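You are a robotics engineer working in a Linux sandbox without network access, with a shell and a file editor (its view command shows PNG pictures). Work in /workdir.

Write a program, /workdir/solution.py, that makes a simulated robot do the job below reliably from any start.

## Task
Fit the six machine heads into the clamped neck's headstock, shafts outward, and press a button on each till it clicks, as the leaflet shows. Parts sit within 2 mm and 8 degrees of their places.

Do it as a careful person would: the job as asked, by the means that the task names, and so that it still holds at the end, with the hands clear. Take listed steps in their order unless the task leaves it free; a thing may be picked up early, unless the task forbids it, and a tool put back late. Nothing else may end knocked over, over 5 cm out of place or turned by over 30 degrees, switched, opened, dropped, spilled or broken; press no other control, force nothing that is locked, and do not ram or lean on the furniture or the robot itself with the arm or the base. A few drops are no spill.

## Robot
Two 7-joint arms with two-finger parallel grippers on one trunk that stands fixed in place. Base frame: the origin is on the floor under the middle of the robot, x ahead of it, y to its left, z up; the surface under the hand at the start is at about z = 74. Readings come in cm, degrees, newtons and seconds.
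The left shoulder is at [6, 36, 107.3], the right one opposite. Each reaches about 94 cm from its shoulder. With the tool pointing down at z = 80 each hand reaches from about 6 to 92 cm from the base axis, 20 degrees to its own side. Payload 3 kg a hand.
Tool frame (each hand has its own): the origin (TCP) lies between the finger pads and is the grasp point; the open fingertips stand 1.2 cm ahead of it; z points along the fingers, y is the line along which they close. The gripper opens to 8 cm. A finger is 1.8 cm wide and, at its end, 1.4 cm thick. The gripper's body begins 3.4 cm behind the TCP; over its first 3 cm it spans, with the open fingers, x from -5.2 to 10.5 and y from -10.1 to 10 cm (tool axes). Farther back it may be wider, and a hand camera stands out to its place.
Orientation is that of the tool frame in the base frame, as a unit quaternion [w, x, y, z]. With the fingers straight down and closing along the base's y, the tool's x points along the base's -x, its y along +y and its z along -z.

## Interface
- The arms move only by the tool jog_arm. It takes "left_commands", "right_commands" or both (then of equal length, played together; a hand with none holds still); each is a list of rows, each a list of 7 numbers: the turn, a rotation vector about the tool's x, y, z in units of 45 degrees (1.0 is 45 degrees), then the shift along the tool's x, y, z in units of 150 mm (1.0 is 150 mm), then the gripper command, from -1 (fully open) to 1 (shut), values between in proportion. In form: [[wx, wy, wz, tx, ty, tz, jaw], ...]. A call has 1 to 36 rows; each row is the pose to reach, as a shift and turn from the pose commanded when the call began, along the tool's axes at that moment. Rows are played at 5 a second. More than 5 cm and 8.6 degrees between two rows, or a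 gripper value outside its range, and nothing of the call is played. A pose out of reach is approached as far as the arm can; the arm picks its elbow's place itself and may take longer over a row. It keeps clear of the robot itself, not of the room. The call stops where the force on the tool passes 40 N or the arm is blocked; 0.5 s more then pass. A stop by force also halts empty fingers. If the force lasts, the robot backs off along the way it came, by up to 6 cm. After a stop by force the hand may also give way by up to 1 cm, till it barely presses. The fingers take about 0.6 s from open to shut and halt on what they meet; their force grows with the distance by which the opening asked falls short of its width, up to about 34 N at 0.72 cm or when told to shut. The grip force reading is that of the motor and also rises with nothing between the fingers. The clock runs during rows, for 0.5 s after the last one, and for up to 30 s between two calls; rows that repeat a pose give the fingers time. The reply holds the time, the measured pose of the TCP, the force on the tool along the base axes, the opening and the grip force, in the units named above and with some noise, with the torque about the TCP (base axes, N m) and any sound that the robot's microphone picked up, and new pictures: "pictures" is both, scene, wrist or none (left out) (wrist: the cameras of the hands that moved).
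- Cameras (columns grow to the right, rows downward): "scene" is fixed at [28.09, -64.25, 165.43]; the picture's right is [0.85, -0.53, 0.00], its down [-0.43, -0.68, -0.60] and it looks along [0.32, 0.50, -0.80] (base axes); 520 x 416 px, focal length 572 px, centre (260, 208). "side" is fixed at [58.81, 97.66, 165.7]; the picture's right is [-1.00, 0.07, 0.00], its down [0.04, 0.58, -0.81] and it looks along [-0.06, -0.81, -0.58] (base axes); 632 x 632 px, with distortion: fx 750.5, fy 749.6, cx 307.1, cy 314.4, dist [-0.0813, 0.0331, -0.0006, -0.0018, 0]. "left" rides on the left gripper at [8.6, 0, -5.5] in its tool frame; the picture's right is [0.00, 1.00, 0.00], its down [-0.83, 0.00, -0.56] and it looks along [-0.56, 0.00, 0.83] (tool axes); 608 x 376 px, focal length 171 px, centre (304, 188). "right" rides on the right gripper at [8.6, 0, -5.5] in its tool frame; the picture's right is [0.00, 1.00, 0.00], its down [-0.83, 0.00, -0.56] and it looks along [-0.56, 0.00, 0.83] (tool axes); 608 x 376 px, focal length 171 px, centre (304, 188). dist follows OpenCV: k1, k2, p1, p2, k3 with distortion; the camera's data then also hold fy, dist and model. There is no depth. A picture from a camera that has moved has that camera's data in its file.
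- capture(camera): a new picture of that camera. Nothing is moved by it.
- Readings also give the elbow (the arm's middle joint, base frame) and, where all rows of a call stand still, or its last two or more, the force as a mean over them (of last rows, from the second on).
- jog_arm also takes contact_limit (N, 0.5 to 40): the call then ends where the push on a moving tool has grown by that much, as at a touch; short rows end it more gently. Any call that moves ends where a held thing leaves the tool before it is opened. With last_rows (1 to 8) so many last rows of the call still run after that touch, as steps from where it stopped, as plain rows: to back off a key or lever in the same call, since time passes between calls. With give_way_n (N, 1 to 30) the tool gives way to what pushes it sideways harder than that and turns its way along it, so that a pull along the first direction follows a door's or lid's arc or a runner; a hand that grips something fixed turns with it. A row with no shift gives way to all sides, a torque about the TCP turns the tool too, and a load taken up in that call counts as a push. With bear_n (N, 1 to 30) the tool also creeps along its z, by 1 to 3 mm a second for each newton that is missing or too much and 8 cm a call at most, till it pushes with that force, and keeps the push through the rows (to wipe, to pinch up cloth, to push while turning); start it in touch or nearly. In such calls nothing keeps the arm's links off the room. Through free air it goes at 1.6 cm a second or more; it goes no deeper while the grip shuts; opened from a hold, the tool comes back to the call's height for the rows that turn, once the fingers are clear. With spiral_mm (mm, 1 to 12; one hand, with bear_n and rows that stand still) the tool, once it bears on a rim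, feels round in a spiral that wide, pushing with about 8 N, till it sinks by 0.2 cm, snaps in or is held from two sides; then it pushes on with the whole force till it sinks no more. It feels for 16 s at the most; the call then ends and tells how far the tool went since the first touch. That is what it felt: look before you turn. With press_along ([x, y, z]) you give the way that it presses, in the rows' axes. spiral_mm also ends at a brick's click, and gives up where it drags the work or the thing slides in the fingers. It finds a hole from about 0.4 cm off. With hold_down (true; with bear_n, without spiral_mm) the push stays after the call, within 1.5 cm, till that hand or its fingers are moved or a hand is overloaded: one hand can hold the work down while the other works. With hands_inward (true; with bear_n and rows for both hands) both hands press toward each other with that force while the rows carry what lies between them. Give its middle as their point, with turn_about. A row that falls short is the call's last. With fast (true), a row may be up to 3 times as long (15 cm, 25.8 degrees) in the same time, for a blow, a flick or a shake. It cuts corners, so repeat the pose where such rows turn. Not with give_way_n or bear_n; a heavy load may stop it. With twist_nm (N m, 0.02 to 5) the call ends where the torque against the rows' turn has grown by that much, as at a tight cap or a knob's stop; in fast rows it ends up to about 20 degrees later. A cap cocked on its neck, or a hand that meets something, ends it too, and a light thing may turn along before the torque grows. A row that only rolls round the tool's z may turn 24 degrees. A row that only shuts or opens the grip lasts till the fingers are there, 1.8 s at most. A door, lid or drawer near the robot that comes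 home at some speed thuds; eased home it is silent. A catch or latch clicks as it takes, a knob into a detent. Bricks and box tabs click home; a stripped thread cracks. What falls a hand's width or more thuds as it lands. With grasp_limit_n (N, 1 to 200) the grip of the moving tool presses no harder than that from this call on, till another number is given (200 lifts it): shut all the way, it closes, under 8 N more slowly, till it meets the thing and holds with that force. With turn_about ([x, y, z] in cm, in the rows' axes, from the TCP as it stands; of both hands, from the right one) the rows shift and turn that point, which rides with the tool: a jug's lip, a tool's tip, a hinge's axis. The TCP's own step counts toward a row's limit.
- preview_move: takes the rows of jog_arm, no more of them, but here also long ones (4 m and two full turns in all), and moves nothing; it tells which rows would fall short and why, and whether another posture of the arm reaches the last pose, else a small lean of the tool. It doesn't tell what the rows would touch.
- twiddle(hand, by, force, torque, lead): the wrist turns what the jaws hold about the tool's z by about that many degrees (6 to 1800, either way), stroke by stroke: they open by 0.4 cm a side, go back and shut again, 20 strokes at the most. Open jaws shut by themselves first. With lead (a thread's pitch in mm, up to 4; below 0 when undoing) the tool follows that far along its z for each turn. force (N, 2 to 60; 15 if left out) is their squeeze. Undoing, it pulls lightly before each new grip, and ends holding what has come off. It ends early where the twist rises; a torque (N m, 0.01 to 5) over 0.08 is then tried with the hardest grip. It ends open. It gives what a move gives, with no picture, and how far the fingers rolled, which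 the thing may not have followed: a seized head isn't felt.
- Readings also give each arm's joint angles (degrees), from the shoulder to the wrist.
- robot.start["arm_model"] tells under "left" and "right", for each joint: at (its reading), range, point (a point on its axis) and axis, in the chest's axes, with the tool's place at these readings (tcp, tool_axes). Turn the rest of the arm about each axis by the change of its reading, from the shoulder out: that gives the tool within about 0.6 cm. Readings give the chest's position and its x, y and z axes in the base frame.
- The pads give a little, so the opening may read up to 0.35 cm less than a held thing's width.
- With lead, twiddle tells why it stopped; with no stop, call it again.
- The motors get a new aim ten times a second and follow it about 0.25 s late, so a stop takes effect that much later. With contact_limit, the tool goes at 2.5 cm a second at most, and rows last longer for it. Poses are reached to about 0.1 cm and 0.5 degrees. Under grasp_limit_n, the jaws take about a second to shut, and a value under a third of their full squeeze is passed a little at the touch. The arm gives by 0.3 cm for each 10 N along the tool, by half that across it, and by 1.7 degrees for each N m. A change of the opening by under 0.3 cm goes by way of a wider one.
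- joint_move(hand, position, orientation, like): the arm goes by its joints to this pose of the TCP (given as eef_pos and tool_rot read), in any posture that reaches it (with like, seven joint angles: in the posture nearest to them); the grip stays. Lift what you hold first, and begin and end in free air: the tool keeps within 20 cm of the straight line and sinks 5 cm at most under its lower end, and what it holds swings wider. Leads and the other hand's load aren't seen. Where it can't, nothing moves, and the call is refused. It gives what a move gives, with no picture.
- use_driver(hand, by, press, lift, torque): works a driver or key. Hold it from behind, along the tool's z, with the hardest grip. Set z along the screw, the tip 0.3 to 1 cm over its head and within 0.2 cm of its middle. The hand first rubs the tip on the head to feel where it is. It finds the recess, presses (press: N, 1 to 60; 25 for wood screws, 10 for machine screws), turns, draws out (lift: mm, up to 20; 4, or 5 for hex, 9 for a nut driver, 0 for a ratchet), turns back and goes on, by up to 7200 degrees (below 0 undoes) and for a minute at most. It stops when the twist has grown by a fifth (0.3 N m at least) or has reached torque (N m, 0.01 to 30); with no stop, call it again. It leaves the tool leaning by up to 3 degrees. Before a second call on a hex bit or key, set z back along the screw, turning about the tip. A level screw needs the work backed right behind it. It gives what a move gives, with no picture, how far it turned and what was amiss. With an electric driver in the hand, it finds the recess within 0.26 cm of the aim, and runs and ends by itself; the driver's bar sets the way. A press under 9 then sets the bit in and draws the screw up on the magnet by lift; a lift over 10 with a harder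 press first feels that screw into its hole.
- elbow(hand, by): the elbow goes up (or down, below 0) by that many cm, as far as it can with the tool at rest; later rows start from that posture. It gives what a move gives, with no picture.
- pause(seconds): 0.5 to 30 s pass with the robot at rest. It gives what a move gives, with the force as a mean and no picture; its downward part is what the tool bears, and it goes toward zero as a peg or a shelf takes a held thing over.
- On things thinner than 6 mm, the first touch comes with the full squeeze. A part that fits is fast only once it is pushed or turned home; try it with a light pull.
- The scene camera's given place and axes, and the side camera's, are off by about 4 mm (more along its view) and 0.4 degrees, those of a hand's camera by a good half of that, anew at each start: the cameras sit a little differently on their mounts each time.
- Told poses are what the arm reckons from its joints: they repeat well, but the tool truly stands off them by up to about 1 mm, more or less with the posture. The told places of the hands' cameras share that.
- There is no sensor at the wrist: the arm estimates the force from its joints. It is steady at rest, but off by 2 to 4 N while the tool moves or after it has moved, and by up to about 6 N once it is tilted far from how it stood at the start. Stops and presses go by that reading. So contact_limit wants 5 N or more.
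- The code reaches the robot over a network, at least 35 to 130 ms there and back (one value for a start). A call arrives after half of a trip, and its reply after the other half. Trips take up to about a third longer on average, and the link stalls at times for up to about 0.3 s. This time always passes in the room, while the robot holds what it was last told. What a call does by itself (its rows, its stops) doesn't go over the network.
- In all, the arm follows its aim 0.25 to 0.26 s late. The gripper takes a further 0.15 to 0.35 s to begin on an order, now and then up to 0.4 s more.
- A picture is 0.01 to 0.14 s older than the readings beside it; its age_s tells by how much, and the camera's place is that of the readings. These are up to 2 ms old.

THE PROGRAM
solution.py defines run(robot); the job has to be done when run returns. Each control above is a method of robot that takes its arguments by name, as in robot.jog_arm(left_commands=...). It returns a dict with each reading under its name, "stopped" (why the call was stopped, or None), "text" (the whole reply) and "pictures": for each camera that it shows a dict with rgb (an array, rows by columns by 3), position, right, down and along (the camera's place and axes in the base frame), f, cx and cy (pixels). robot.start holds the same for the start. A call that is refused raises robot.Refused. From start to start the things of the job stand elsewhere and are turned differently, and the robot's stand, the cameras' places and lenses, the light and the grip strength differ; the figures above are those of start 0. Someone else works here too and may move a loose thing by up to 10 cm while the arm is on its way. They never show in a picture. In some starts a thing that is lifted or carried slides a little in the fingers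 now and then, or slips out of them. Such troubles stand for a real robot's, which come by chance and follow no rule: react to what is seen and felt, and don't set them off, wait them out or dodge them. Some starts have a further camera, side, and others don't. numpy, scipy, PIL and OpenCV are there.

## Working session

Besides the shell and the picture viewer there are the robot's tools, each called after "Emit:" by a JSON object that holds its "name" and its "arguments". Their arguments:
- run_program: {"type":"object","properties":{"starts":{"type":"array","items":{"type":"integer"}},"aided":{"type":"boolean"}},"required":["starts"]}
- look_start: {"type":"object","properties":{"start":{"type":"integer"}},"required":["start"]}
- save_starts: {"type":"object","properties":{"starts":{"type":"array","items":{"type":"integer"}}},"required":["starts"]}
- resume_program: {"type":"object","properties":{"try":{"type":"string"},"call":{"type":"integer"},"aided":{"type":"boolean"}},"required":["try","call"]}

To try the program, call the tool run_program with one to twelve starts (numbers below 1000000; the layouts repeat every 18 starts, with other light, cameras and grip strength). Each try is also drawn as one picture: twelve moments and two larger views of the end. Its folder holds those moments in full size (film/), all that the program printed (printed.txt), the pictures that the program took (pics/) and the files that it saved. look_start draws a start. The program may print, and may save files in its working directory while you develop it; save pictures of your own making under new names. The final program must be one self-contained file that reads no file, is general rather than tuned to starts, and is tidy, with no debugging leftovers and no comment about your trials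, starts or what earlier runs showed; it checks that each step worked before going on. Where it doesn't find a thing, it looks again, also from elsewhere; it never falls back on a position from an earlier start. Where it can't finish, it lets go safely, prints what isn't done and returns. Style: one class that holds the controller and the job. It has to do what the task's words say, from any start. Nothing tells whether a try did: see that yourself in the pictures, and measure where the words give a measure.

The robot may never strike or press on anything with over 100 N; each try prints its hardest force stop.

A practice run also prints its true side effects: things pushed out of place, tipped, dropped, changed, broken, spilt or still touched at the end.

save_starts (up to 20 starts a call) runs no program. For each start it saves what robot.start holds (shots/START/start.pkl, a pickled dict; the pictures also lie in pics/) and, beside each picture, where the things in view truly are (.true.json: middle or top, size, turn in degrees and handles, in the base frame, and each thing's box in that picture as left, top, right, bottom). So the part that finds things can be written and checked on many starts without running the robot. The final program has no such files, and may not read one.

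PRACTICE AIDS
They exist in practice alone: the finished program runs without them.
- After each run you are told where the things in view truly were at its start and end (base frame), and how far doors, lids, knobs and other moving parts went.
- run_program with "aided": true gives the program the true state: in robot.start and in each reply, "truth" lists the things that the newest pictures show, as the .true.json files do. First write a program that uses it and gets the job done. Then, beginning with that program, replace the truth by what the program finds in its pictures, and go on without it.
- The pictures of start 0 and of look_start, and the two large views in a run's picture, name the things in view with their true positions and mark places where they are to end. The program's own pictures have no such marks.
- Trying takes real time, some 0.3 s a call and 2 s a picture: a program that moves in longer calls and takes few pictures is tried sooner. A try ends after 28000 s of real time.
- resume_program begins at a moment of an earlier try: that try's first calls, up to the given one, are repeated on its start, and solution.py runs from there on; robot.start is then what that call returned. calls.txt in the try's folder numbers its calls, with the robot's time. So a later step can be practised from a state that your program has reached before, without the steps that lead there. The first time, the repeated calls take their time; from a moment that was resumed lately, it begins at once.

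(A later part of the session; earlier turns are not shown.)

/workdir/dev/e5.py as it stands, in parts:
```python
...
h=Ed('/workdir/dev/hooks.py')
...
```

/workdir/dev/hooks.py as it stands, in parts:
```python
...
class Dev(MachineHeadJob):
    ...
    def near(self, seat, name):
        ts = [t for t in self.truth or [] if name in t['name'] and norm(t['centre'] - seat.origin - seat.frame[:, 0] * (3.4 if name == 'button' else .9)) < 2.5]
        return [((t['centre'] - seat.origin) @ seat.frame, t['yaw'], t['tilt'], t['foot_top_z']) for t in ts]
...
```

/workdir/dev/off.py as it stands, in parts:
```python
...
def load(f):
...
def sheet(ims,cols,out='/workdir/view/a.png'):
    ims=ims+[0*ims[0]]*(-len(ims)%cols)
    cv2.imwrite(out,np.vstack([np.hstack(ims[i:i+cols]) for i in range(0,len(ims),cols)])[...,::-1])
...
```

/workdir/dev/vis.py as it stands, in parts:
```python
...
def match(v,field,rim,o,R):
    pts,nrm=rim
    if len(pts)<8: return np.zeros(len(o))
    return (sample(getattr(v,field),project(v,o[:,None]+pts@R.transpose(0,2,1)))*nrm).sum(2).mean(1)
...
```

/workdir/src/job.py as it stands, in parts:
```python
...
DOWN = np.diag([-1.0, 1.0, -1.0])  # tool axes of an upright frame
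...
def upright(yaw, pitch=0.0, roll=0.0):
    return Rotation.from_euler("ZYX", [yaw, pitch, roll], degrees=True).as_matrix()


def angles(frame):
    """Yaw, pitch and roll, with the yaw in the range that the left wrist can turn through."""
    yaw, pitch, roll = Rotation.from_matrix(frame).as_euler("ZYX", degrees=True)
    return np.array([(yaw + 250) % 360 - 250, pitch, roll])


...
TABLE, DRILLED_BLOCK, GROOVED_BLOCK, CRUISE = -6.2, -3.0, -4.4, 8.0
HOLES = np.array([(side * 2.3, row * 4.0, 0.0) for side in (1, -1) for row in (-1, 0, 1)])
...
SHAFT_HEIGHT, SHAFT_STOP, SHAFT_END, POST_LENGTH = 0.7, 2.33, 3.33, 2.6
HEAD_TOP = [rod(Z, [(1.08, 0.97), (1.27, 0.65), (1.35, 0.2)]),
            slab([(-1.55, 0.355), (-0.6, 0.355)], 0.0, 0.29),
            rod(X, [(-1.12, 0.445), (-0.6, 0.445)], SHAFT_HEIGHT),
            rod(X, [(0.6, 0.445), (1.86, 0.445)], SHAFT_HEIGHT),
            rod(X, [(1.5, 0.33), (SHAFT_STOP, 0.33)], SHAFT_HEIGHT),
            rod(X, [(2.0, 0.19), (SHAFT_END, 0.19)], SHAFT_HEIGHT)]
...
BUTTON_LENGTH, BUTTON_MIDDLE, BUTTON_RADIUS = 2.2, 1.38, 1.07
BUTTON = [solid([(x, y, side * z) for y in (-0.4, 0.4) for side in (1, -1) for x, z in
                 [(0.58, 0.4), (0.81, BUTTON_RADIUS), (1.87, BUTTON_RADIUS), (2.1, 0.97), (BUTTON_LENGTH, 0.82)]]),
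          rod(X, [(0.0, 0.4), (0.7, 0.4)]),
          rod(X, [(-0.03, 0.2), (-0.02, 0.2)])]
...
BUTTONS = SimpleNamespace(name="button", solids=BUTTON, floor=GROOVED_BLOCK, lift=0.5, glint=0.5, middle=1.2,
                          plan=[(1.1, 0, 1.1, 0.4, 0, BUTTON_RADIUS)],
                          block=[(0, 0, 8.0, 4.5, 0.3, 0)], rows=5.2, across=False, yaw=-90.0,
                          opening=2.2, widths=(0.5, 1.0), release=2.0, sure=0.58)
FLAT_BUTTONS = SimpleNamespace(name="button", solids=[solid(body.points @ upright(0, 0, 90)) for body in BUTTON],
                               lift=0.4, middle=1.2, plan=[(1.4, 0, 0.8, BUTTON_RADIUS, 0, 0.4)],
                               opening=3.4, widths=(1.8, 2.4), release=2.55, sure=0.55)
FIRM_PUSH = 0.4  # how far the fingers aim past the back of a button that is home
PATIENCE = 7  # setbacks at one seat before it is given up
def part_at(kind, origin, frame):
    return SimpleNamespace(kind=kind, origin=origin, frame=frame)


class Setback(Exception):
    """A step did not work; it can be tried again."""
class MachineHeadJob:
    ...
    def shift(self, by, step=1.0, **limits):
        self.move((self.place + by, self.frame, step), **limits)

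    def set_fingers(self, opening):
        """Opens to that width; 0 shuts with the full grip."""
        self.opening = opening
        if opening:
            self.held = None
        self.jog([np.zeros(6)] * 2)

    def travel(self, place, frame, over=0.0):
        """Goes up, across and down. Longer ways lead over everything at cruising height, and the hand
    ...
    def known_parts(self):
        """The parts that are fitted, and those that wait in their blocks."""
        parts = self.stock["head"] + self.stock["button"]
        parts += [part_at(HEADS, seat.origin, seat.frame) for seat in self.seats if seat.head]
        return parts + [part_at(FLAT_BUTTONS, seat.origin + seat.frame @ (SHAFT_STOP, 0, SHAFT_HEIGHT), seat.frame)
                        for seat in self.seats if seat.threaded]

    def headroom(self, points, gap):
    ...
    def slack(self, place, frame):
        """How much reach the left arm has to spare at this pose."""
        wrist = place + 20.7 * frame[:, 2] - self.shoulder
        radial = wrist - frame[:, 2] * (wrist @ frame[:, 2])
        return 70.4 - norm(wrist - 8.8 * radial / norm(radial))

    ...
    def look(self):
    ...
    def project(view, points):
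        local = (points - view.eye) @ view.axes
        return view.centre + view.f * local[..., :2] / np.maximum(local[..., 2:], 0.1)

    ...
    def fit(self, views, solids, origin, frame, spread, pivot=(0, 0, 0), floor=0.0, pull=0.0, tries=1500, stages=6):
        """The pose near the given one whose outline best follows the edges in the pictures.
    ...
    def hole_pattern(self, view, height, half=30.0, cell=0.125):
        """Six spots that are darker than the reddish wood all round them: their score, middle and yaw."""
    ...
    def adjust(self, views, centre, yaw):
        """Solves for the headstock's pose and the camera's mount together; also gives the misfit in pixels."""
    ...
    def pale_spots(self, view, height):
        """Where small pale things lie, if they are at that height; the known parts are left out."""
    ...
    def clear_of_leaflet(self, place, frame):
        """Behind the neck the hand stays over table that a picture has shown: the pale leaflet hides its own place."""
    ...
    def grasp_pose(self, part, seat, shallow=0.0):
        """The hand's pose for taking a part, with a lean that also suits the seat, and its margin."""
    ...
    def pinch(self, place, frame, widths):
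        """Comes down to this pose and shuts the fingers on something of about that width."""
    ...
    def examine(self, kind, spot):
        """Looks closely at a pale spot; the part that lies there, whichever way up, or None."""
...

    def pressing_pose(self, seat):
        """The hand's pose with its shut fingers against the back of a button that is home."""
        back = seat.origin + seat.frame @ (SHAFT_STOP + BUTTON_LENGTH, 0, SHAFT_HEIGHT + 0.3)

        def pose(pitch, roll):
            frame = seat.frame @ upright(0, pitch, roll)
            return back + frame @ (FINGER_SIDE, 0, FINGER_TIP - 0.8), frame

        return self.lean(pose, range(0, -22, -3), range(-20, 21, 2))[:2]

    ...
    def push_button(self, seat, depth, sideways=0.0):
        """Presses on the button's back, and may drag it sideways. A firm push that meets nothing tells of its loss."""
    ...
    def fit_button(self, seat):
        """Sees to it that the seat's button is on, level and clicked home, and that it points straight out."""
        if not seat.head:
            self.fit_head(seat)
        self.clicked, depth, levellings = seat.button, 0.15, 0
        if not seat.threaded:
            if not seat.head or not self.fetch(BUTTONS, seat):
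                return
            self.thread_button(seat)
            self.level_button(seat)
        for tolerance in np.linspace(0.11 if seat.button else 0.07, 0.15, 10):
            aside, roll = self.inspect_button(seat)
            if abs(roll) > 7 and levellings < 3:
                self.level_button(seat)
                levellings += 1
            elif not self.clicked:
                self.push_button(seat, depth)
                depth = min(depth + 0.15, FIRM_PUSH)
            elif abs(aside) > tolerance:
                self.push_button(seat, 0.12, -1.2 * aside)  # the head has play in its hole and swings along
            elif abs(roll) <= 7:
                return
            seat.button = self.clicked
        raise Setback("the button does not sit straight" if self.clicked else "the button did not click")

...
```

```bash
cd /workdir && cp src/job.py solution.py && python3 - <<'EOF'
import json,glob,numpy as np
calls=[l.split() for l in open('runs/045_start71/calls.txt')]
caps=[c for c in calls if c[-1]=='capture']
fs=sorted(glob.glob('runs/045_start71/pics/*_left.json'))[1:]
print(len(caps),len(fs))
for c,f in list(zip(caps,fs))[30:110]:
    j=json.load(open(f)); r=j['right']
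    print(f[-13:-10],c[0],c[1],j['position'],round(np.degrees(np.arctan2(r[0],-r[1]))), end=' | ')
    if int(f[-13:-10])%2: print()
EOF
```

```text
191 191
129 105 165.2 [66.93, -12.0, 90.36] 0 | 
132 107 171.5 [44.73, 15.14, 90.8] 147 | 134 109 172.9 [48.47, 21.0, 88.77] 148 | 141 115 185.4 [67.05, -7.93, 91.57] 0 | 
146 120 193.1 [67.12, -8.1, 90.44] -1 | 149 122 197.9 [58.97, 21.27, 88.41] 87 | 
151 124 199.4 [66.02, 20.97, 86.51] 87 | 
160 132 214.0 [59.07, -15.78, 86.61] 180 | 169 140 230.0 [60.02, -15.96, 87.23] 180 | 
176 146 238.8 [60.11, -16.01, 87.29] 180 | 181 150 248.3 [59.97, -15.96, 87.23] 180 | 
187 156 257.7 [59.96, -15.99, 87.27] 180 | 
190 158 263.1 [58.8, 16.2, 88.42] 86 | 192 160 264.6 [65.68, 15.72, 86.48] 86 | 201 168 279.1 [59.06, -12.07, 86.65] -180 | 
212 178 297.6 [60.8, -11.93, 88.54] 179 | 218 184 306.4 [60.93, -12.05, 88.62] 180 | 223 188 315.9 [60.89, -12.01, 88.61] 180 | 
227 192 325.6 [60.85, -11.96, 88.56] 179 | 
232 196 335.2 [60.86, -11.86, 88.56] 179 | 234 198 337.3 [60.93, -11.98, 88.6] 179 | 236 200 339.3 [60.8, -11.97, 88.57] 180 | 238 202 341.2 [60.88, -12.07, 88.5] 180 | 240 204 343.3 [60.91, -11.96, 88.59] 179 | 242 206 345.2 [60.8, -11.95, 88.58] 180 | 245 209 349.9 [60.84, -11.99, 88.61] 180 | 
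248 211 355.3 [58.22, 11.07, 88.46] 86 | 250 213 357.5 [65.2, 10.62, 86.57] 87 | 258 221 371.9 [59.16, -7.9, 86.62] 180 | 269 231 390.9 [60.96, -7.9, 88.58] 179 | 
276 237 399.7 [60.92, -8.0, 88.54] 180 | 278 239 405.3 [64.32, 20.98, 88.59] 87 | 280 241 406.7 [71.31, 20.67, 86.4] 87 | 289 249 421.1 [53.86, 15.05, 106.9] 179 | 
291 251 423.3 [53.71, 4.45, 106.86] 180 | 
293 253 426.2 [55.19, -9.73, 94.97] 180 | 
295 255 428.1 [55.09, -14.17, 94.97] 180 | 
297 257 433.0 [69.32, 22.81, 90.95] 180 | 
299 259 435.0 [67.42, 17.73, 92.7] 180 | 
301 261 438.5 [65.42, 11.08, 92.09] 180 | 
304 263 447.4 [44.25, -6.53, 107.03] 179 | 306 265 449.7 [44.08, -17.04, 107.0] 179 | 308 267 453.4 [55.18, 17.28, 106.96] 180 | 310 269 456.0 [55.25, 6.83, 106.96] 180 | 312 271 460.3 [73.6, 24.74, 91.11] 180 | 314 273 464.2 [67.81, 20.27, 93.68] 180 | 316 275 467.6 [65.39, 14.25, 93.41] 180 | 320 278 476.8 [53.73, 14.88, 106.92] 180 | 322 280 479.1 [53.78, 4.47, 106.93] 180 | 324 282 481.9 [55.12, -9.72, 94.96] 180 | 326 284 483.9 [55.23, -14.2, 95.06] 180 | 328 286 488.8 [67.87, 22.51, 91.39] 180 | 330 288 490.9 [67.79, 17.12, 92.36] 180 | 332 290 494.4 [65.97, 10.34, 91.99] 180 | 335 292 503.6 [44.13, -6.59, 106.9] 180 | 
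337 294 505.9 [44.07, -17.09, 106.86] 180 | 
339 296 509.6 [55.39, 17.35, 106.87] 180 | 
341 298 512.2 [55.23, 6.83, 106.96] 180 | 
343 300 514.9 [40.32, 17.4, 106.95] 180 | 
345 302 517.2 [40.34, 6.86, 106.87] 180 | 
347 304 520.1 [41.98, -16.78, 107.35] 180 | 
349 306 522.3 [41.94, -27.27, 107.43] 180 | 
351 308 525.6 [34.21, 1.39, 106.86] 180 | 
353 310 527.9 [34.15, -9.02, 106.89] 180 | 
356 312 532.6 [63.78, 15.82, 88.58] 87 | 358 314 534.1 [70.73, 15.32, 86.52] 87 | 366 322 548.1 [62.41, -15.99, 86.46] -1 | 377 332 566.2 [60.55, -15.98, 88.49] -1 | 
383 338 574.8 [60.48, -15.98, 88.51] 0 | 
385 340 579.7 [63.47, 10.66, 88.47] 87 | 
387 342 581.2 [70.44, 10.28, 86.47] 87 | 
396 350 595.4 [62.38, -12.08, 86.62] -1 | 406 360 613.4 [60.54, -12.06, 88.58] -1 | 412 366 622.2 [60.53, -11.97, 88.55] 0 | 419 372 631.2 [60.54, -12.08, 88.61] -1 | 
422 375 638.8 [52.29, 15.38, 106.84] 180 | 424 377 641.1 [52.29, 4.84, 106.83] 180 | 426 379 643.5 [42.32, 15.37, 107.03] 180 | 428 381 645.8 [42.24, 4.89, 106.88] 180 | 430 383 648.3 [55.33, 11.3, 106.92] 180 | 
```

```bash
cd /workdir && cat dev/mont.py; python3 - <<'EOF'
import cv2,numpy as np
ims=[]
for n in (201,212,218,223,227,232,234,236,238,240,242,245):
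    im=cv2.imread(f'runs/045_start71/pics/{n:03d}_left.png')[130:290,204:404]
    im=cv2.resize(im,None,fx=2,fy=2,interpolation=cv2.INTER_CUBIC); cv2.putText(im,str(n),(3,14),0,.5,(0,255,255),1); ims.append(im)
cv2.imwrite('view/a.png',np.vstack([np.hstack(ims[i:i+4]) for i in (0,4,8)]))
EOF
```

```text
import sys,pickle
from PIL import Image, ImageDraw
def load(f):
    if f.endswith('.pkl'): return Image.fromarray(pickle.load(open(f,'rb'))['rgb'])
    return Image.open(f).convert('RGB')
def mont(files,out,cols=2,scale=1.0,crop=None):
    ims=[load(f) for f in files]
    if crop: ims=[i.crop(crop) for i in ims]
    ims=[i.resize((int(i.width*scale),int(i.height*scale)),Image.LANCZOS) for i in ims]
    w=max(i.width for i in ims);h=max(i.height for i in ims)
    W=Image.new('RGB',(w*cols,h*((len(ims)+cols-1)//cols)))
    for k,i in enumerate(ims):
        ImageDraw.Draw(i).text((3,3),files[k].split('/')[-1],fill=(255,255,0))
        W.paste(i,((k%cols)*w,(k//cols)*h))
    W.save(out)
if __name__=='__main__':
    out,cols,scale,crop=sys.argv[1],int(sys.argv[2]),float(sys.argv[3]),sys.argv[4]
    mont(sys.argv[5:],out,cols,scale,None if crop=='-' else tuple(map(int,crop.split(','))))
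```

View /workdir/view/a.png

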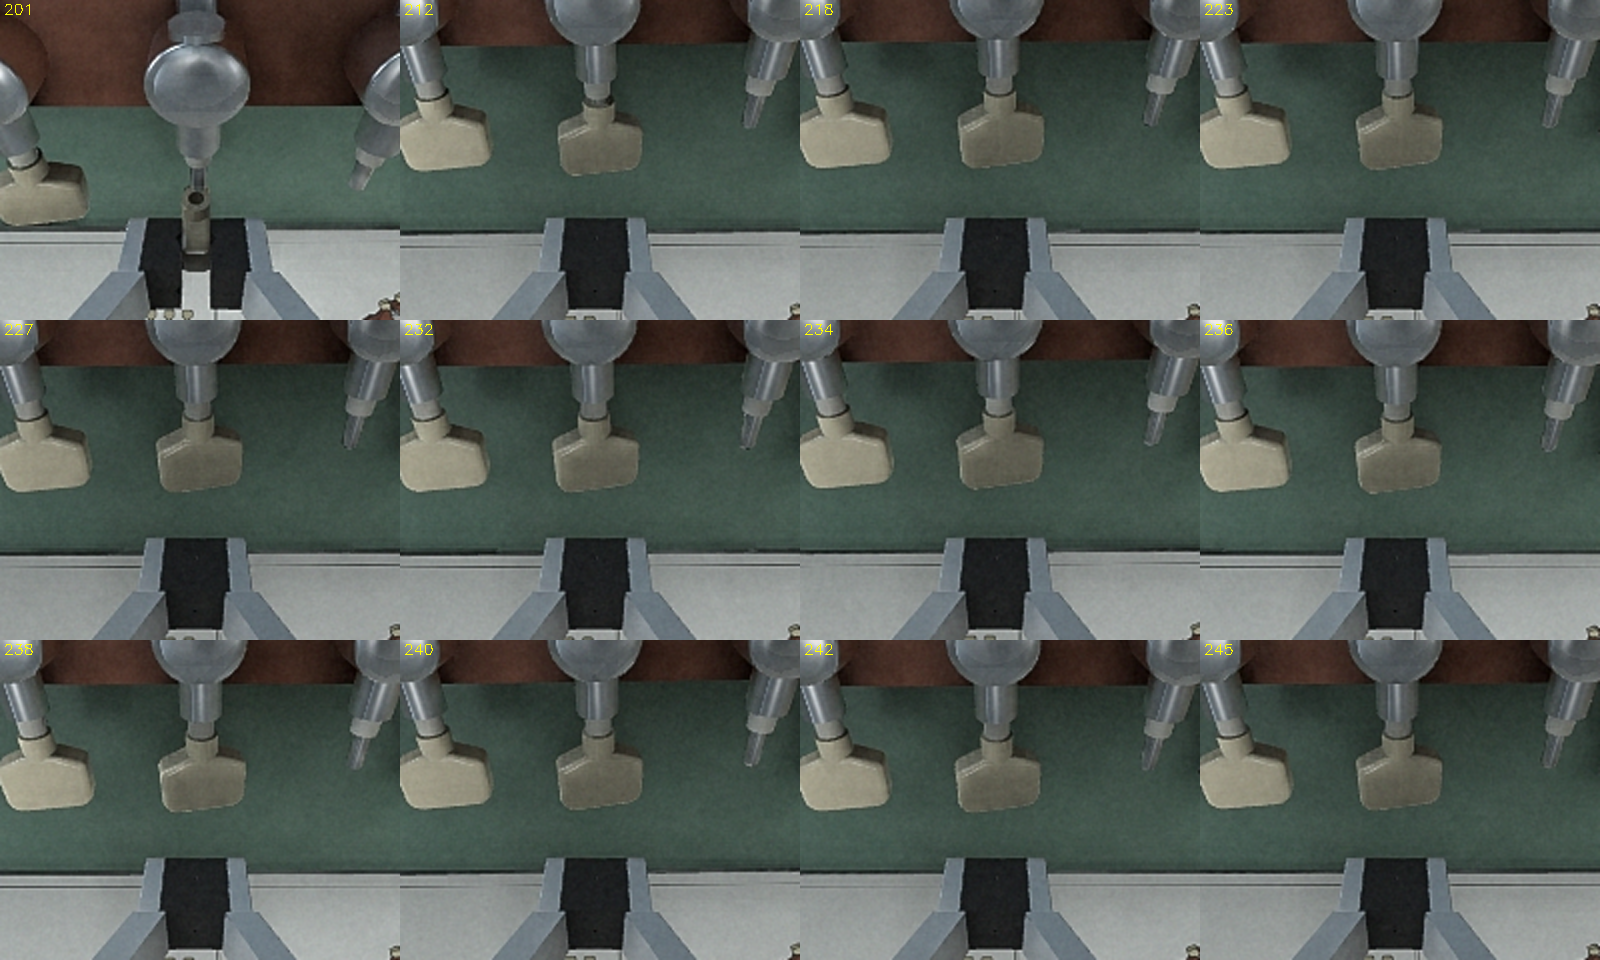

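```bash
cd /workdir/dev && cat > pics.py <<'EOF'
"""views from a run's pics/ folder (final builds keep no pkl)"""
from off import *
import json
def job_for(run):
    J=MachineHeadJob.__new__(MachineHeadJob); J.mount=np.zeros(6); J.run_=run; J.stock={"head":[],"button":[]}; J.seats=[]; J.overviews=[]; J.blocks={}; J.shoulder=np.array([6,36,107.3]); J.held=None
    J.files=sorted(glob.glob(f'/workdir/runs/{run}/pics/*_left.json'),key=lambda f:int(f.split('/')[-1].split('_')[0]))[1:]
    ns=[int(f.split('/')[-1].split('_')[0]) for f in J.files]; J.ns=ns
    s,c,yaw=J.hole_pattern(pic(J,ns[0],8),80.2)
    x,m=J.adjust([pic(J,n,8) for n in ns[1:6]],c,yaw)
    J.centre,J.neck,J.mount=x[:3],upright(x[3]),x[4:10]
    J.seats=[SimpleNamespace(name=str(k),origin=J.centre+J.neck@h,frame=J.neck@upright(0 if h[0]>0 else 180),head=False,threaded=False) for k,h in enumerate(HOLES)]
    return J
CAM=np.array([[0,1,0],[-.8269,0,-.5623],[-.5623,0,.8269]]).T
def pic(J,n,opening=0):
    j=json.load(open(f'/workdir/runs/{J.run_}/pics/{n:03d}_left.json')); j['rgb']=cv2.imread(f'/workdir/runs/{J.run_}/pics/{n:03d}_left.png')[...,::-1]
    axes=np.stack([j[k] for k in ('right','down','along')],1); tool=axes@CAM.T
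    J.place=np.array(j['position'])-tool@(8.6,0,-5.5); J.frame=Rotation.from_matrix(tool).as_matrix()@DOWN; J.reply={'left_opening':opening}
    J.robot=SimpleNamespace(capture=lambda **k:{'pictures':{'left':j}}); v=J.look(); v.name=str(n); return v
def inspect(J,v,seat):
    head = J.fit([v], HEAD_TOP[:-1], seat.origin, seat.frame, (0.3, 0.2, 0, 0, 0, 8))
    home = head.origin + head.frame @ (SHAFT_STOP, 0, SHAFT_HEIGHT)
    b = max((J.fit([v], BUTTON[:2], home + 0.3 * head.frame[:, 0], head.frame @ upright(0, 0, roll),(0.5, 0.08, 0.08, 16, 4, 4), tries=800) for roll in range(0, 180, 30)), key=lambda f: f.merit)
    return b, round(b.score,2), round(angles(b.frame)[2] % 180 - 90,1), ((b.origin-home)@seat.frame).round(2)
if __name__=='__main__':
    J=job_for('045_start71'); print(J.centre)
    for n in (212,218,223,227,232,234,236,238,240,242,245): print(n,inspect(J,pic(J,n),J.seats[1])[1:])
EOF
python3 pics.py; cat > roll.py <<'EOF'
import glob,re,sys,numpy as np
rows=[]
for f in sorted(sum((glob.glob(f'/workdir/runs/{g}/printed.txt') for g in sys.argv[1:]),[])):
    seq={}
    for l in open(f):
        if l.startswith('STEP'): cur=l.split(' call')[0][16:]
        if 'heard' in l and 'snap' in l and 'cur' in dir(): seq.setdefault(cur,[]).append('S')
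        if 'level_button' in l and l.startswith('  j') and ' level_button<' in l: seq.setdefault(cur,[]).append('L')
        if m:=re.match(r'  SHAFT (\w+ hole \d) \[.*?\] \[\s*(\S+)\s+(\S+)\s*\]',l): seq.setdefault(m[1],[]).append(float(m[3]))
    for k,s in seq.items():
        if 'S' in s:
            i=s.index('S'); b=[x for x in s[:i] if not isinstance(x,str)]; a=[x for x in s[i:] if not isinstance(x,str)]
            if b and a: rows.append((f.split('/')[-2],k,b[0],b[-1],np.median(a),s))
b0,b,a=np.array([r[2:5] for r in rows]).T
print(len(rows),'first',np.percentile(abs(b0),[50,90,97,99,100]).round(1),'before',np.percentile(abs(b),[50,90,97,99,100]).round(1),'after',np.percentile(abs(a),[50,90,97,99,100]).round(1),'change',np.percentile(abs(a-b),[50,90,97,99,100]).round(1))
for r in sorted(rows,key=lambda r:-abs(r[4]))[:25]: print(r[0],r[1],r[5])
print('relevelled'); 
for r in rows:
    if r[5].count('L')>1: print(r[0],r[1],r[5])
EOF
python3 roll.py '029_*' '031_*' '038_*' '044_*' '046_*'
```

```text
[ 60.68 -12.    80.45]
212 (np.float64(0.7), np.float64(-6.3), array([ 0.23,  0.03, -0.  ]))
218 (np.float64(0.73), np.float64(-14.0), array([0.06, 0.03, 0.01]))
223 (np.float64(0.74), np.float64(-14.0), array([0.01, 0.  , 0.07]))
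227 (np.float64(0.74), np.float64(-14.0), array([-0.01,  0.03,  0.01]))
232 (np.float64(0.75), np.float64(-7.8), array([ 0.02, -0.03,  0.04]))
234 (np.float64(0.75), np.float64(-14.0), array([-0.  , -0.01,  0.06]))
236 (np.float64(0.72), np.float64(-14.0), array([ 0.06,  0.02, -0.  ]))
238 (np.float64(0.74), np.float64(-14.0), array([ 0.02,  0.02, -0.03]))
240 (np.float64(0.77), np.float64(-14.0), array([0.01, 0.01, 0.07]))
242 (np.float64(0.74), np.float64(-14.0), array([ 0.06,  0.02, -0.  ]))
245 (np.float64(0.73), np.float64(-14.0), array([0.  , 0.  , 0.06]))
270 first [0.8 1.9 2.6 4.1 6.3] before [0.8 1.9 2.6 4.1 6.3] after [0.7 1.7 2.2 2.6 5.4] change [ 0.9  2.   2.9  4.5 10.6]
044_start52 near hole 1 ['L', 5.23, 'S', -5.94, -4.77]
038_start52 far hole 2 ['L', 1.66, 'S', 5.67, 0.66]
031_start42 far hole 2 ['L', 0.93, 'S', 3.63, 2.0]
031_start38 near hole 2 ['L', 0.62, 'S', 2.55, 2.92, 1.05]
044_start52 far hole 2 ['L', -1.23, 'S', 2.02, 3.04]
029_start31 far hole 1 ['L', 0.39, 'S', 2.43, 2.43]
044_start1020 far hole 3 ['L', 3.84, 'S', 2.76, 1.69]
038_start48 far hole 3 ['L', -0.02, 'S', 2.59, 1.79]
029_start28 far hole 3 ['L', -0.45, 'S', -2.7, -2.07, -2.17]
031_start38 near hole 1 ['L', 0.98, 'S', 0.81, 2.14, 2.29]
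029_start34 near hole 3 ['L', 1.41, 'S', 5.8, 2.06, 1.5]
031_start46 near hole 3 ['L', 0.77, 'S', -0.39, 2.28, 2.03]
031_start38 far hole 1 ['L', 1.13, 'S', 2.01, 1.21, 2.23]
044_start1070 far hole 3 ['L', 0.09, 'S', 0.69, 2.01, 2.69]
029_start31 near hole 1 ['L', 1.69, 'S', 1.72, 2.1]
031_start47 far hole 2 ['L', 0.09, 'S', 1.1, 2.35, 1.9]
031_start45 near hole 2 ['L', -0.93, 'S', 0.94, 2.84]
029_start32 far hole 3 ['L', 1.3, 'S', 1.19, 2.51]
038_start50 far hole 3 ['L', 2.36, 'S', -0.12, 1.83, 1.81]
044_start1040 far hole 1 ['L', 2.29, 'S', 1.98, 1.56]
044_start1025 far hole 1 ['L', 0.81, 'S', 2.99, 0.53]
031_start39 near hole 1 ['L', 0.29, 'S', -2.37, -1.12]
031_start40 far hole 2 ['L', -0.21, 'S', 0.91, 2.5]
029_start33 far hole 2 ['L', 1.89, 'S', 1.55, 1.85]
044_start1070 near hole 3 ['L', -0.43, 'S', 3.43, 1.69, 0.89]
relevelled
```

```bash
cd /workdir/dev && cat > s71.py <<'EOF'
from pics import *
J=job_for('045_start71')
for s in J.seats: s.head=True
ov=[pic(J,n,2.2) for n in (289,291,293,295)]
for v in ov: print([p.round(1).tolist() for p in J.pale_spots(v,J.centre[2]+GROOVED_BLOCK)])
J.overviews=ov
vs=[pic(J,n,2.2) for n in (297,299,301)]
it=iter(vs); J.look=lambda:next(it); J.travel=lambda *a,**k:None
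b=J.examine(BUTTONS,np.array([85.4,16.3,74.6])); print(b.origin,angles(b.frame))
ims=[]
for v in ov[:2]:
    im=v.rgb.copy(); im[v.dull<.5]=im[v.dull<.5]*.6+np.array([100,0,0]); im=im.astype(np.uint8); cv2.circle(im,tuple(J.project(v,b.origin).astype(int)),9,(0,255,255)); ims.append(im)
for v in vs[:2]:
    im=v.rgb.astype(np.uint8); cv2.circle(im,tuple(J.project(v,b.origin).astype(int)),14,(0,255,255)); ims.append(im)
sheet(ims,2)
middle=b.origin+BUTTON_MIDDLE*b.frame[:,0]
for axis in b.frame.T:
  if abs(axis[2])<.6:
    for skew in (0,180):
      yaw=np.degrees(np.arctan2(-axis[0],axis[1]))+skew
      print(round(angles(upright(yaw))[0]),[(p,round(J.slack(middle+.8*upright(yaw,p)[:,2],upright(yaw,p)),1),bool(J.clear_of_leaflet(middle+.8*upright(yaw,p)[:,2],upright(yaw,p)))) for p in range(-28,50,14)])
EOF
python3 s71.py | sed 's/np.float64//g'
```

```text
[[56.8, -3.9, 76.0], [63.8, -3.9, 76.0], [66.2, 67.8, 76.0], [69.6, -17.8, 76.0], [69.5, -13.3, 76.0], [69.5, -22.9, 76.0], [70.4, 0.9, 76.0], [70.9, 6.0, 76.0], [83.8, -30.6, 76.0], [84.5, 82.0, 76.0], [83.9, 16.6, 76.0], [99.2, 14.4, 76.0], [98.7, 79.8, 76.0], [118.8, 14.2, 76.0], [121.0, -66.3, 76.0]]
[[56.8, -4.2, 76.0], [63.8, -4.2, 76.0], [69.6, -20.6, 76.0], [69.6, -15.5, 76.0], [69.6, -10.9, 76.0], [68.9, -53.9, 76.0], [70.6, 1.0, 76.0], [70.9, 6.3, 76.0], [84.8, -30.3, 76.0], [93.4, 8.2, 76.0], [98.5, 79.2, 76.0], [123.4, -12.9, 76.0]]
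[[57.0, -4.6, 76.0], [71.4, -18.7, 76.0], [71.5, -13.0, 76.0], [71.4, -7.5, 76.0], [71.1, 1.8, 76.0], [71.5, 7.3, 76.0], [79.1, -7.7, 76.0], [79.2, 13.6, 76.0], [88.0, 19.8, 76.0], [88.8, -31.1, 76.0], [94.4, -18.4, 76.0]]
[[68.2, -48.4, 76.0], [71.4, -17.0, 76.0], [71.5, -11.2, 76.0], [71.5, -5.7, 76.0], [71.1, 2.1, 76.0], [71.5, 7.5, 76.0], [74.0, -58.7, 76.0], [79.1, 13.4, 76.0], [78.8, -24.1, 76.0], [82.6, -17.6, 76.0], [88.1, 20.7, 76.0], [94.5, -8.3, 76.0]]
[86.43 15.64 74.57] [-212.08   -9.36  -67.68]
58 [(-28, (-1.3), False), (-14, (-2.0), False), (0, (-3.3), False), (14, (-5.1), False), (28, (-7.2), False), (42, (-9.7), False)]
-122 [(-28, (-7.2), False), (-14, (-5.1), False), (0, (-3.3), False), (14, (-2.0), False), (28, (-1.3), False), (42, (-1.2), False)]
-208 [(-28, (-13.8), False), (-14, (-8.3), False), (0, (-3.3), False), (14, (1.0), False), (28, (4.0), False), (42, (5.5), False)]
-28 [(-28, (4.0), False), (-14, (1.0), False), (0, (-3.3), False), (14, (-8.3), False), (28, (-13.8), False), (42, (-19.3), False)]
```

View /workdir/view/a.png

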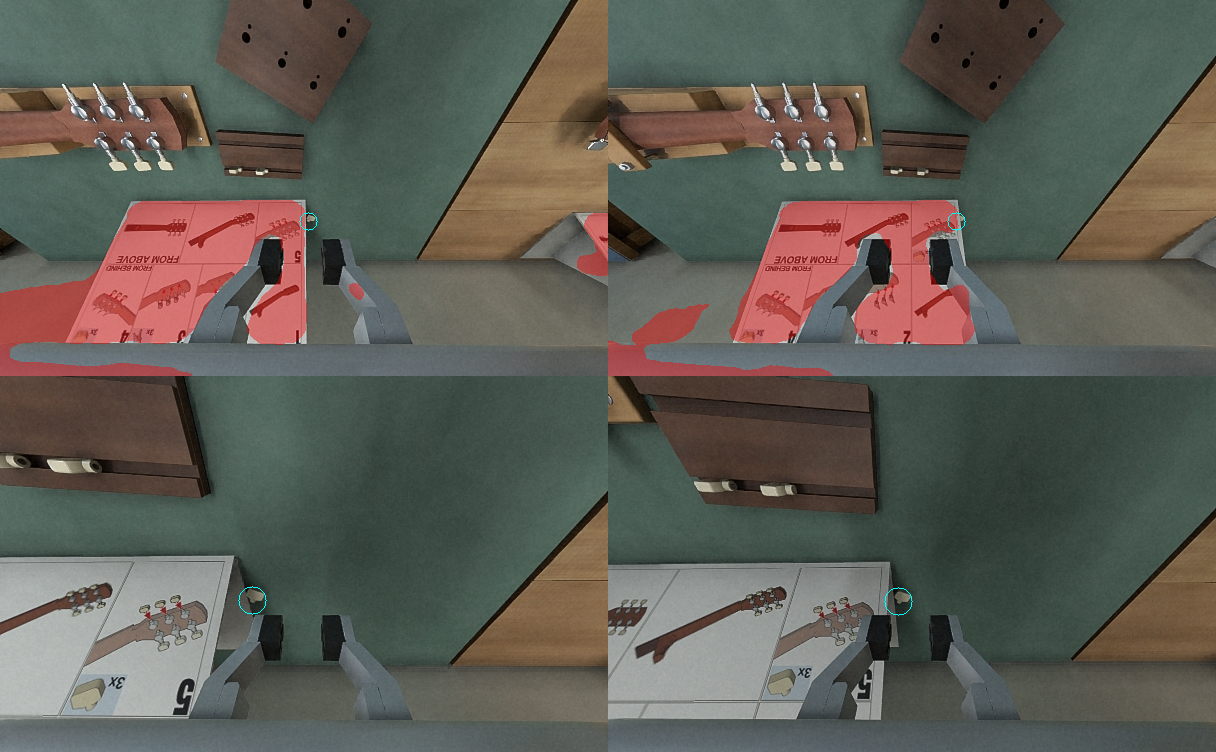

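```bash
cd /workdir; grep -h -B2 -A2 'passed its limit' runs/0{27,29,31,38,44,46}_*/printed.txt | grep '^  j' | cut -c1-230; cat dev/exp6.py
```

```text
  j211 t374 push_button<fit_button n4 [ 68.5  -12.99  81.73] [ 0.1 -0.3 -2.1] F [ 0.3 -1.4  0.1] op 0.0 0.0 stopped in row 2 (left hand): the force on the tool passed its limit at 40 N (the readings are from after the stop); the c
  j149 t258 pinch<grasp n6 [70.14 22.51 77.36] [-117.1    0.1    0.1] F [-1.7  0.1 -0.3] op 2.2 0.2  
  j150 t259 set_fingers<pinch n2 [70.09 22.53 77.4 ] [-117.1    0.2    0.4] F [-2.   0.3  1.3] op 0.8 27.7 stopped in row 1 (left hand): the force on the tool passed its limit at 40 N (the readings are from after the stop); the co
  j151 t261 shift<attempt n6 [70.08 22.52 81.4 ] [-117.1    0.2    0.3] F [-0.1  2.5 -1.6] op 0.8 27.7  ['stops so far: 1, the hardest at 40 N']
  j307 t512 push_button<fit_button n12 [52.95 -7.92 81.6 ] [-180.5    0.2   -0. ] F [ 0.8 -0.1  0.3] op 1.39 0.4 stopped in row 10 (left hand): the force on the tool passed its limit at 40 N (the readings are from after the stop);


def prime(robot, x, heads=6, buttons=0):
    robot.start.setdefault('chest position', [0, 0, 107.3])
    job = Dev(robot)
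    job.centre, job.neck, job.mount = np.array(x[:3]), upright(x[3]), np.r_[x[4:7], np.radians(x[7:10])]
    job.seats = [SimpleNamespace(name=f"{'far' if hole[0] > 0 else 'near'} hole {k % 3 + 1}", origin=job.centre + job.neck @ hole,
                                 frame=job.neck @ upright(0 if hole[0] > 0 else 180), head=k < heads, threaded=k < buttons, button=k < buttons, setbacks=0)
                 for k, hole in enumerate(HOLES)]
    return job
def run(robot):
    job = prime(robot, NECKX, 6, 4); job.opening = 0
    job.shift(2 * Z)
    for seat in job.seats:
        job.seat = seat
        place, frame = job.pressing_pose(seat)
        job.travel(place + seat.frame @ (1, 0, 1.2), frame, over=1.0)
        try:
            job.push_button(seat, FIRM_PUSH); print('RESULT felt', job.inspect_button(seat))
        except Setback as s: print('RESULT', s)
    print('\n' * 3000)
```

```bash
cd /workdir && python3 - <<'EOF'
p='src/job.py'
s=open(p).read()
a=s[s.index('            if abs(roll) > 7 and levellings < 3:\n'):s.index('            seat.button = self.clicked\n        raise Setback("the button does not sit')]
b='''            if not self.clicked and abs(roll) > 3.5 and levellings < 3:
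                self.level_button(seat)
                levellings += 1
            elif not self.clicked:
                self.push_button(seat, depth)
                depth = min(depth + 0.15, FIRM_PUSH)
            elif abs(roll) > 6.5:
                if seat.setbacks < PATIENCE - 3:  # enough tries must be left to press it home again
                    self.loosen_button(seat)
                raise Setback("the button is not level")
            elif abs(aside) > tolerance:
                self.push_button(seat, 0.12, -1.2 * aside)  # the head has play in its hole and swings along
            else:
                return
'''
s=s.replace(a,b)
a='''    def pressing_pose(self, seat):
'''
b='''    def loosen_button(self, seat):
        """Draws a button just out of its catch, so that it can be rolled again."""
        place, frame, _ = self.grasp_pose(self.button_at(seat), seat)
        self.opening = FLAT_BUTTONS.release
        self.travel(place + 2.2 * Z, frame)
        self.pinch(place, frame, (0.5, 2.5))
        self.shift(0.3 * seat.frame[:, 0], 0.1, contact_limit=25)
        seat.button = self.clicked
        self.set_fingers(FLAT_BUTTONS.release)
        self.shift(2.2 * Z)

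'''
s=s.replace(a,b+a)
a='''        return parts + [part_at(FLAT_BUTTONS, seat.origin + seat.frame @ (SHAFT_STOP, 0, SHAFT_HEIGHT), seat.frame)
                        for seat in self.seats if seat.threaded]
'''
b='''        return parts + [self.button_at(seat) for seat in self.seats if seat.threaded]

    @staticmethod
    def button_at(seat):
        return part_at(FLAT_BUTTONS, seat.origin + seat.frame @ (SHAFT_STOP, 0, SHAFT_HEIGHT), seat.frame)
'''
assert a in s
s=s.replace(a,b)
open(p,'w').write(s)
EOF
cat > dev/exp10.py <<'EOF'


# slanted clicks on purpose: the first levelling stroke is cut short and the first roll reading is ignored
class Slant(Dev):
    todo = {}
    def level_button(self, seat):
        k = [s.name for s in self.seats].index(seat.name)
        if seat.name in self.todo: return super().level_button(seat)
        self.todo[seat.name] = True
        real = self.move; h = (0.25, 0.4, 0.15, 0.3, 0.55, 0.2)[k]
        def move(*stops, **kw):
            if len(stops) == 8:
                floor = stops[5][0][2] + 0.05 + h
                stops = [(np.r_[p[:2], max(p[2], floor)], f, s) for p, f, s in stops[:2 + (2, 1, 3, 2, 1, 2)[k]]]
                stops.append((stops[-1][0] + Z, stops[-1][1], 0.3))
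            return real(*stops, **kw)
        self.move = move
        try: super().level_button(seat)
        finally: del self.move
    def inspect_button(self, seat):
        aside, roll = super().inspect_button(seat)
        if self.todo.get(seat.name):
            if self.clicked: self.todo[seat.name] = False
            else: roll = 0.0
        return aside, roll
    def loosen_button(self, seat):
        super().loosen_button(seat); print('LOOSENED', self.clicked, self.near(seat, 'button'))
def run(robot):
    job = Slant(robot)
    try: job.run()
    except Exception: print('CRASH', _tb.format_exc())
    print('END', [(int(s.head), int(s.button)) for s in job.seats], 't', job.reply['t'])
    print('\n' * 3000)
EOF
awk 'length>120' src/job.py; cat src/job.py dev/hooks.py dev/exp10.py > solution.py; python3 -B -c "import solution"
```

```text
(no output)
```

Emit:
{"name": "run_program", "arguments": {"starts": [71,63], "aided": true}}

```text
start 71: the program ran to its end; ended at 823 s after 482 calls; force stops 0; side effects: none; picture: runs/047_start71/film.png
truly, at the start (base frame, cm): machine head middle [50.8, 19.5, 76.6], turned -122.0 degrees; machine head middle [48.1, 15.0, 76.6], turned -122.0 degrees; machine head middle [45.4, 10.6, 76.6], turned -122.0 degrees; machine head middle [56.6, 15.9, 76.6], turned -122.0 degrees; machine head middle [53.9, 11.5, 76.6], turned -122.0 degrees; machine head middle [51.2, 7.0, 76.6], turned -122.0 degrees; tuning button middle [65.6, 12.0, 76.3], turned -94.0 degrees; tuning button middle [65.2, 6.8, 76.3], turned -94.0 degrees; tuning button middle [64.9, 1.6, 76.3], turned -94.0 degrees; tuning button middle [70.8, 11.6, 76.3], turned -94.0 degrees; tuning button middle [70.4, 6.4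, 76.3], turned -94.0 degrees; tuning button middle [70.1, 1.2, 76.3], turned -94.0 degrees; drilled walnut block middle [51.0, 13.2, 75.6], turned -122.0 degrees; leaflet middle [89.0, -5.9, 87.3], turned -90.0 degrees
truly, at the end (base frame, cm): machine head middle [63.9, -8.0, 79.6], turned -89.0 degrees; machine head middle [63.9, -12.0, 79.6], turned -89.0 degrees; machine head middle [63.9, -16.0, 79.6], turned -90.0 degrees; machine head middle [57.5, -8.0, 79.6], turned 90.0 degrees; machine head middle [57.5, -12.1, 79.6], turned 94.0 degrees; machine head middle [57.5, -16.0, 79.6], turned 91.0 degrees; tuning button middle [66.4, -16.0, 80.9], turned 90.0 degrees; tuning button middle [66.4, -11.9, 80.9], turned 91.0 degrees; tuning button middle [66.4, -8.0, 80.9], turned 91.0 degrees; tuning button middle [55.0, -16.0, 80.9], turned 91.0 degrees; tuning button middle [55.0, -12.3, 80.9], turned 94.0 degrees; tuning button middle [55.0, -8.0, 80.9], turned -90.0 degrees; drilled walnut block middle [51.0, 13.2, 75.6], turned -122.0 degrees; grooved walnut block middle [67.8, 6.6, 74.9], turned -94.0 degrees

start 63: the program ran to its end; ended at 1917 s after 1051 calls; force stops 0; side effects: none; picture: runs/047_start63/film.png
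truly, at the start (base frame, cm): machine head middle [57.5, 18.8, 76.6], turned -119.0 degrees; machine head middle [55.0, 14.3, 76.6], turned -119.0 degrees; machine head middle [52.4, 9.7, 76.6], turned -119.0 degrees; machine head middle [63.5, 15.5, 76.6], turned -119.0 degrees; machine head middle [60.9, 10.9, 76.6], turned -119.0 degrees; machine head middle [58.4, 6.4, 76.6], turned -119.0 degrees; tuning button middle [77.9, 24.6, 76.3], turned -101.0 degrees; tuning button middle [76.9, 19.5, 76.3], turned -101.0 degrees; tuning button middle [75.9, 14.4, 76.3], turned -101.0 degrees; tuning button middle [83.0, 23.6, 76.3], turned -101.0 degrees; tuning button middle [82.0, 18.5, 76.3], turned -101.0 degrees; tuning button middle [81.0, 13.4, 76.3], turned -101.0 degrees; drilled walnut block middle [58.0, 12.6, 75.6], turned -119.0 degrees
truly, at the end (base frame, cm): machine head middle [73.9, 2.0, 79.6], turned -90.0 degrees; machine head middle [73.9, -2.0, 79.6], turned -90.0 degrees; machine head middle [73.9, -6.0, 79.6], turned -90.0 degrees; machine head middle [67.5, 2.0, 79.6], turned 89.0 degrees; machine head middle [67.5, -2.0, 79.6], turned 91.0 degrees; machine head middle [56.6, 18.8, 78.2], turned -34.0 degrees; tuning button middle [76.4, -2.0, 80.9], turned 90.0 degrees; tuning button middle [76.4, -6.0, 80.9], turned 90.0 degrees; tuning button middle [76.4, 2.0, 80.9], turned 90.0 degrees; tuning button middle [57.0, 12.0, 78.0], turned -25.0 degrees; tuning button middle [58.0, 16.3, 78.3], turned -90.0 degrees; tuning button middle [57.8, 13.9, 77.6], turned -124.0 degrees; drilled walnut block middle [58.0, 12.6, 75.6], turned -119.0 degrees; grooved walnut block middle [79.5, 18.4, 74.9], turned -99.0 degrees
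```

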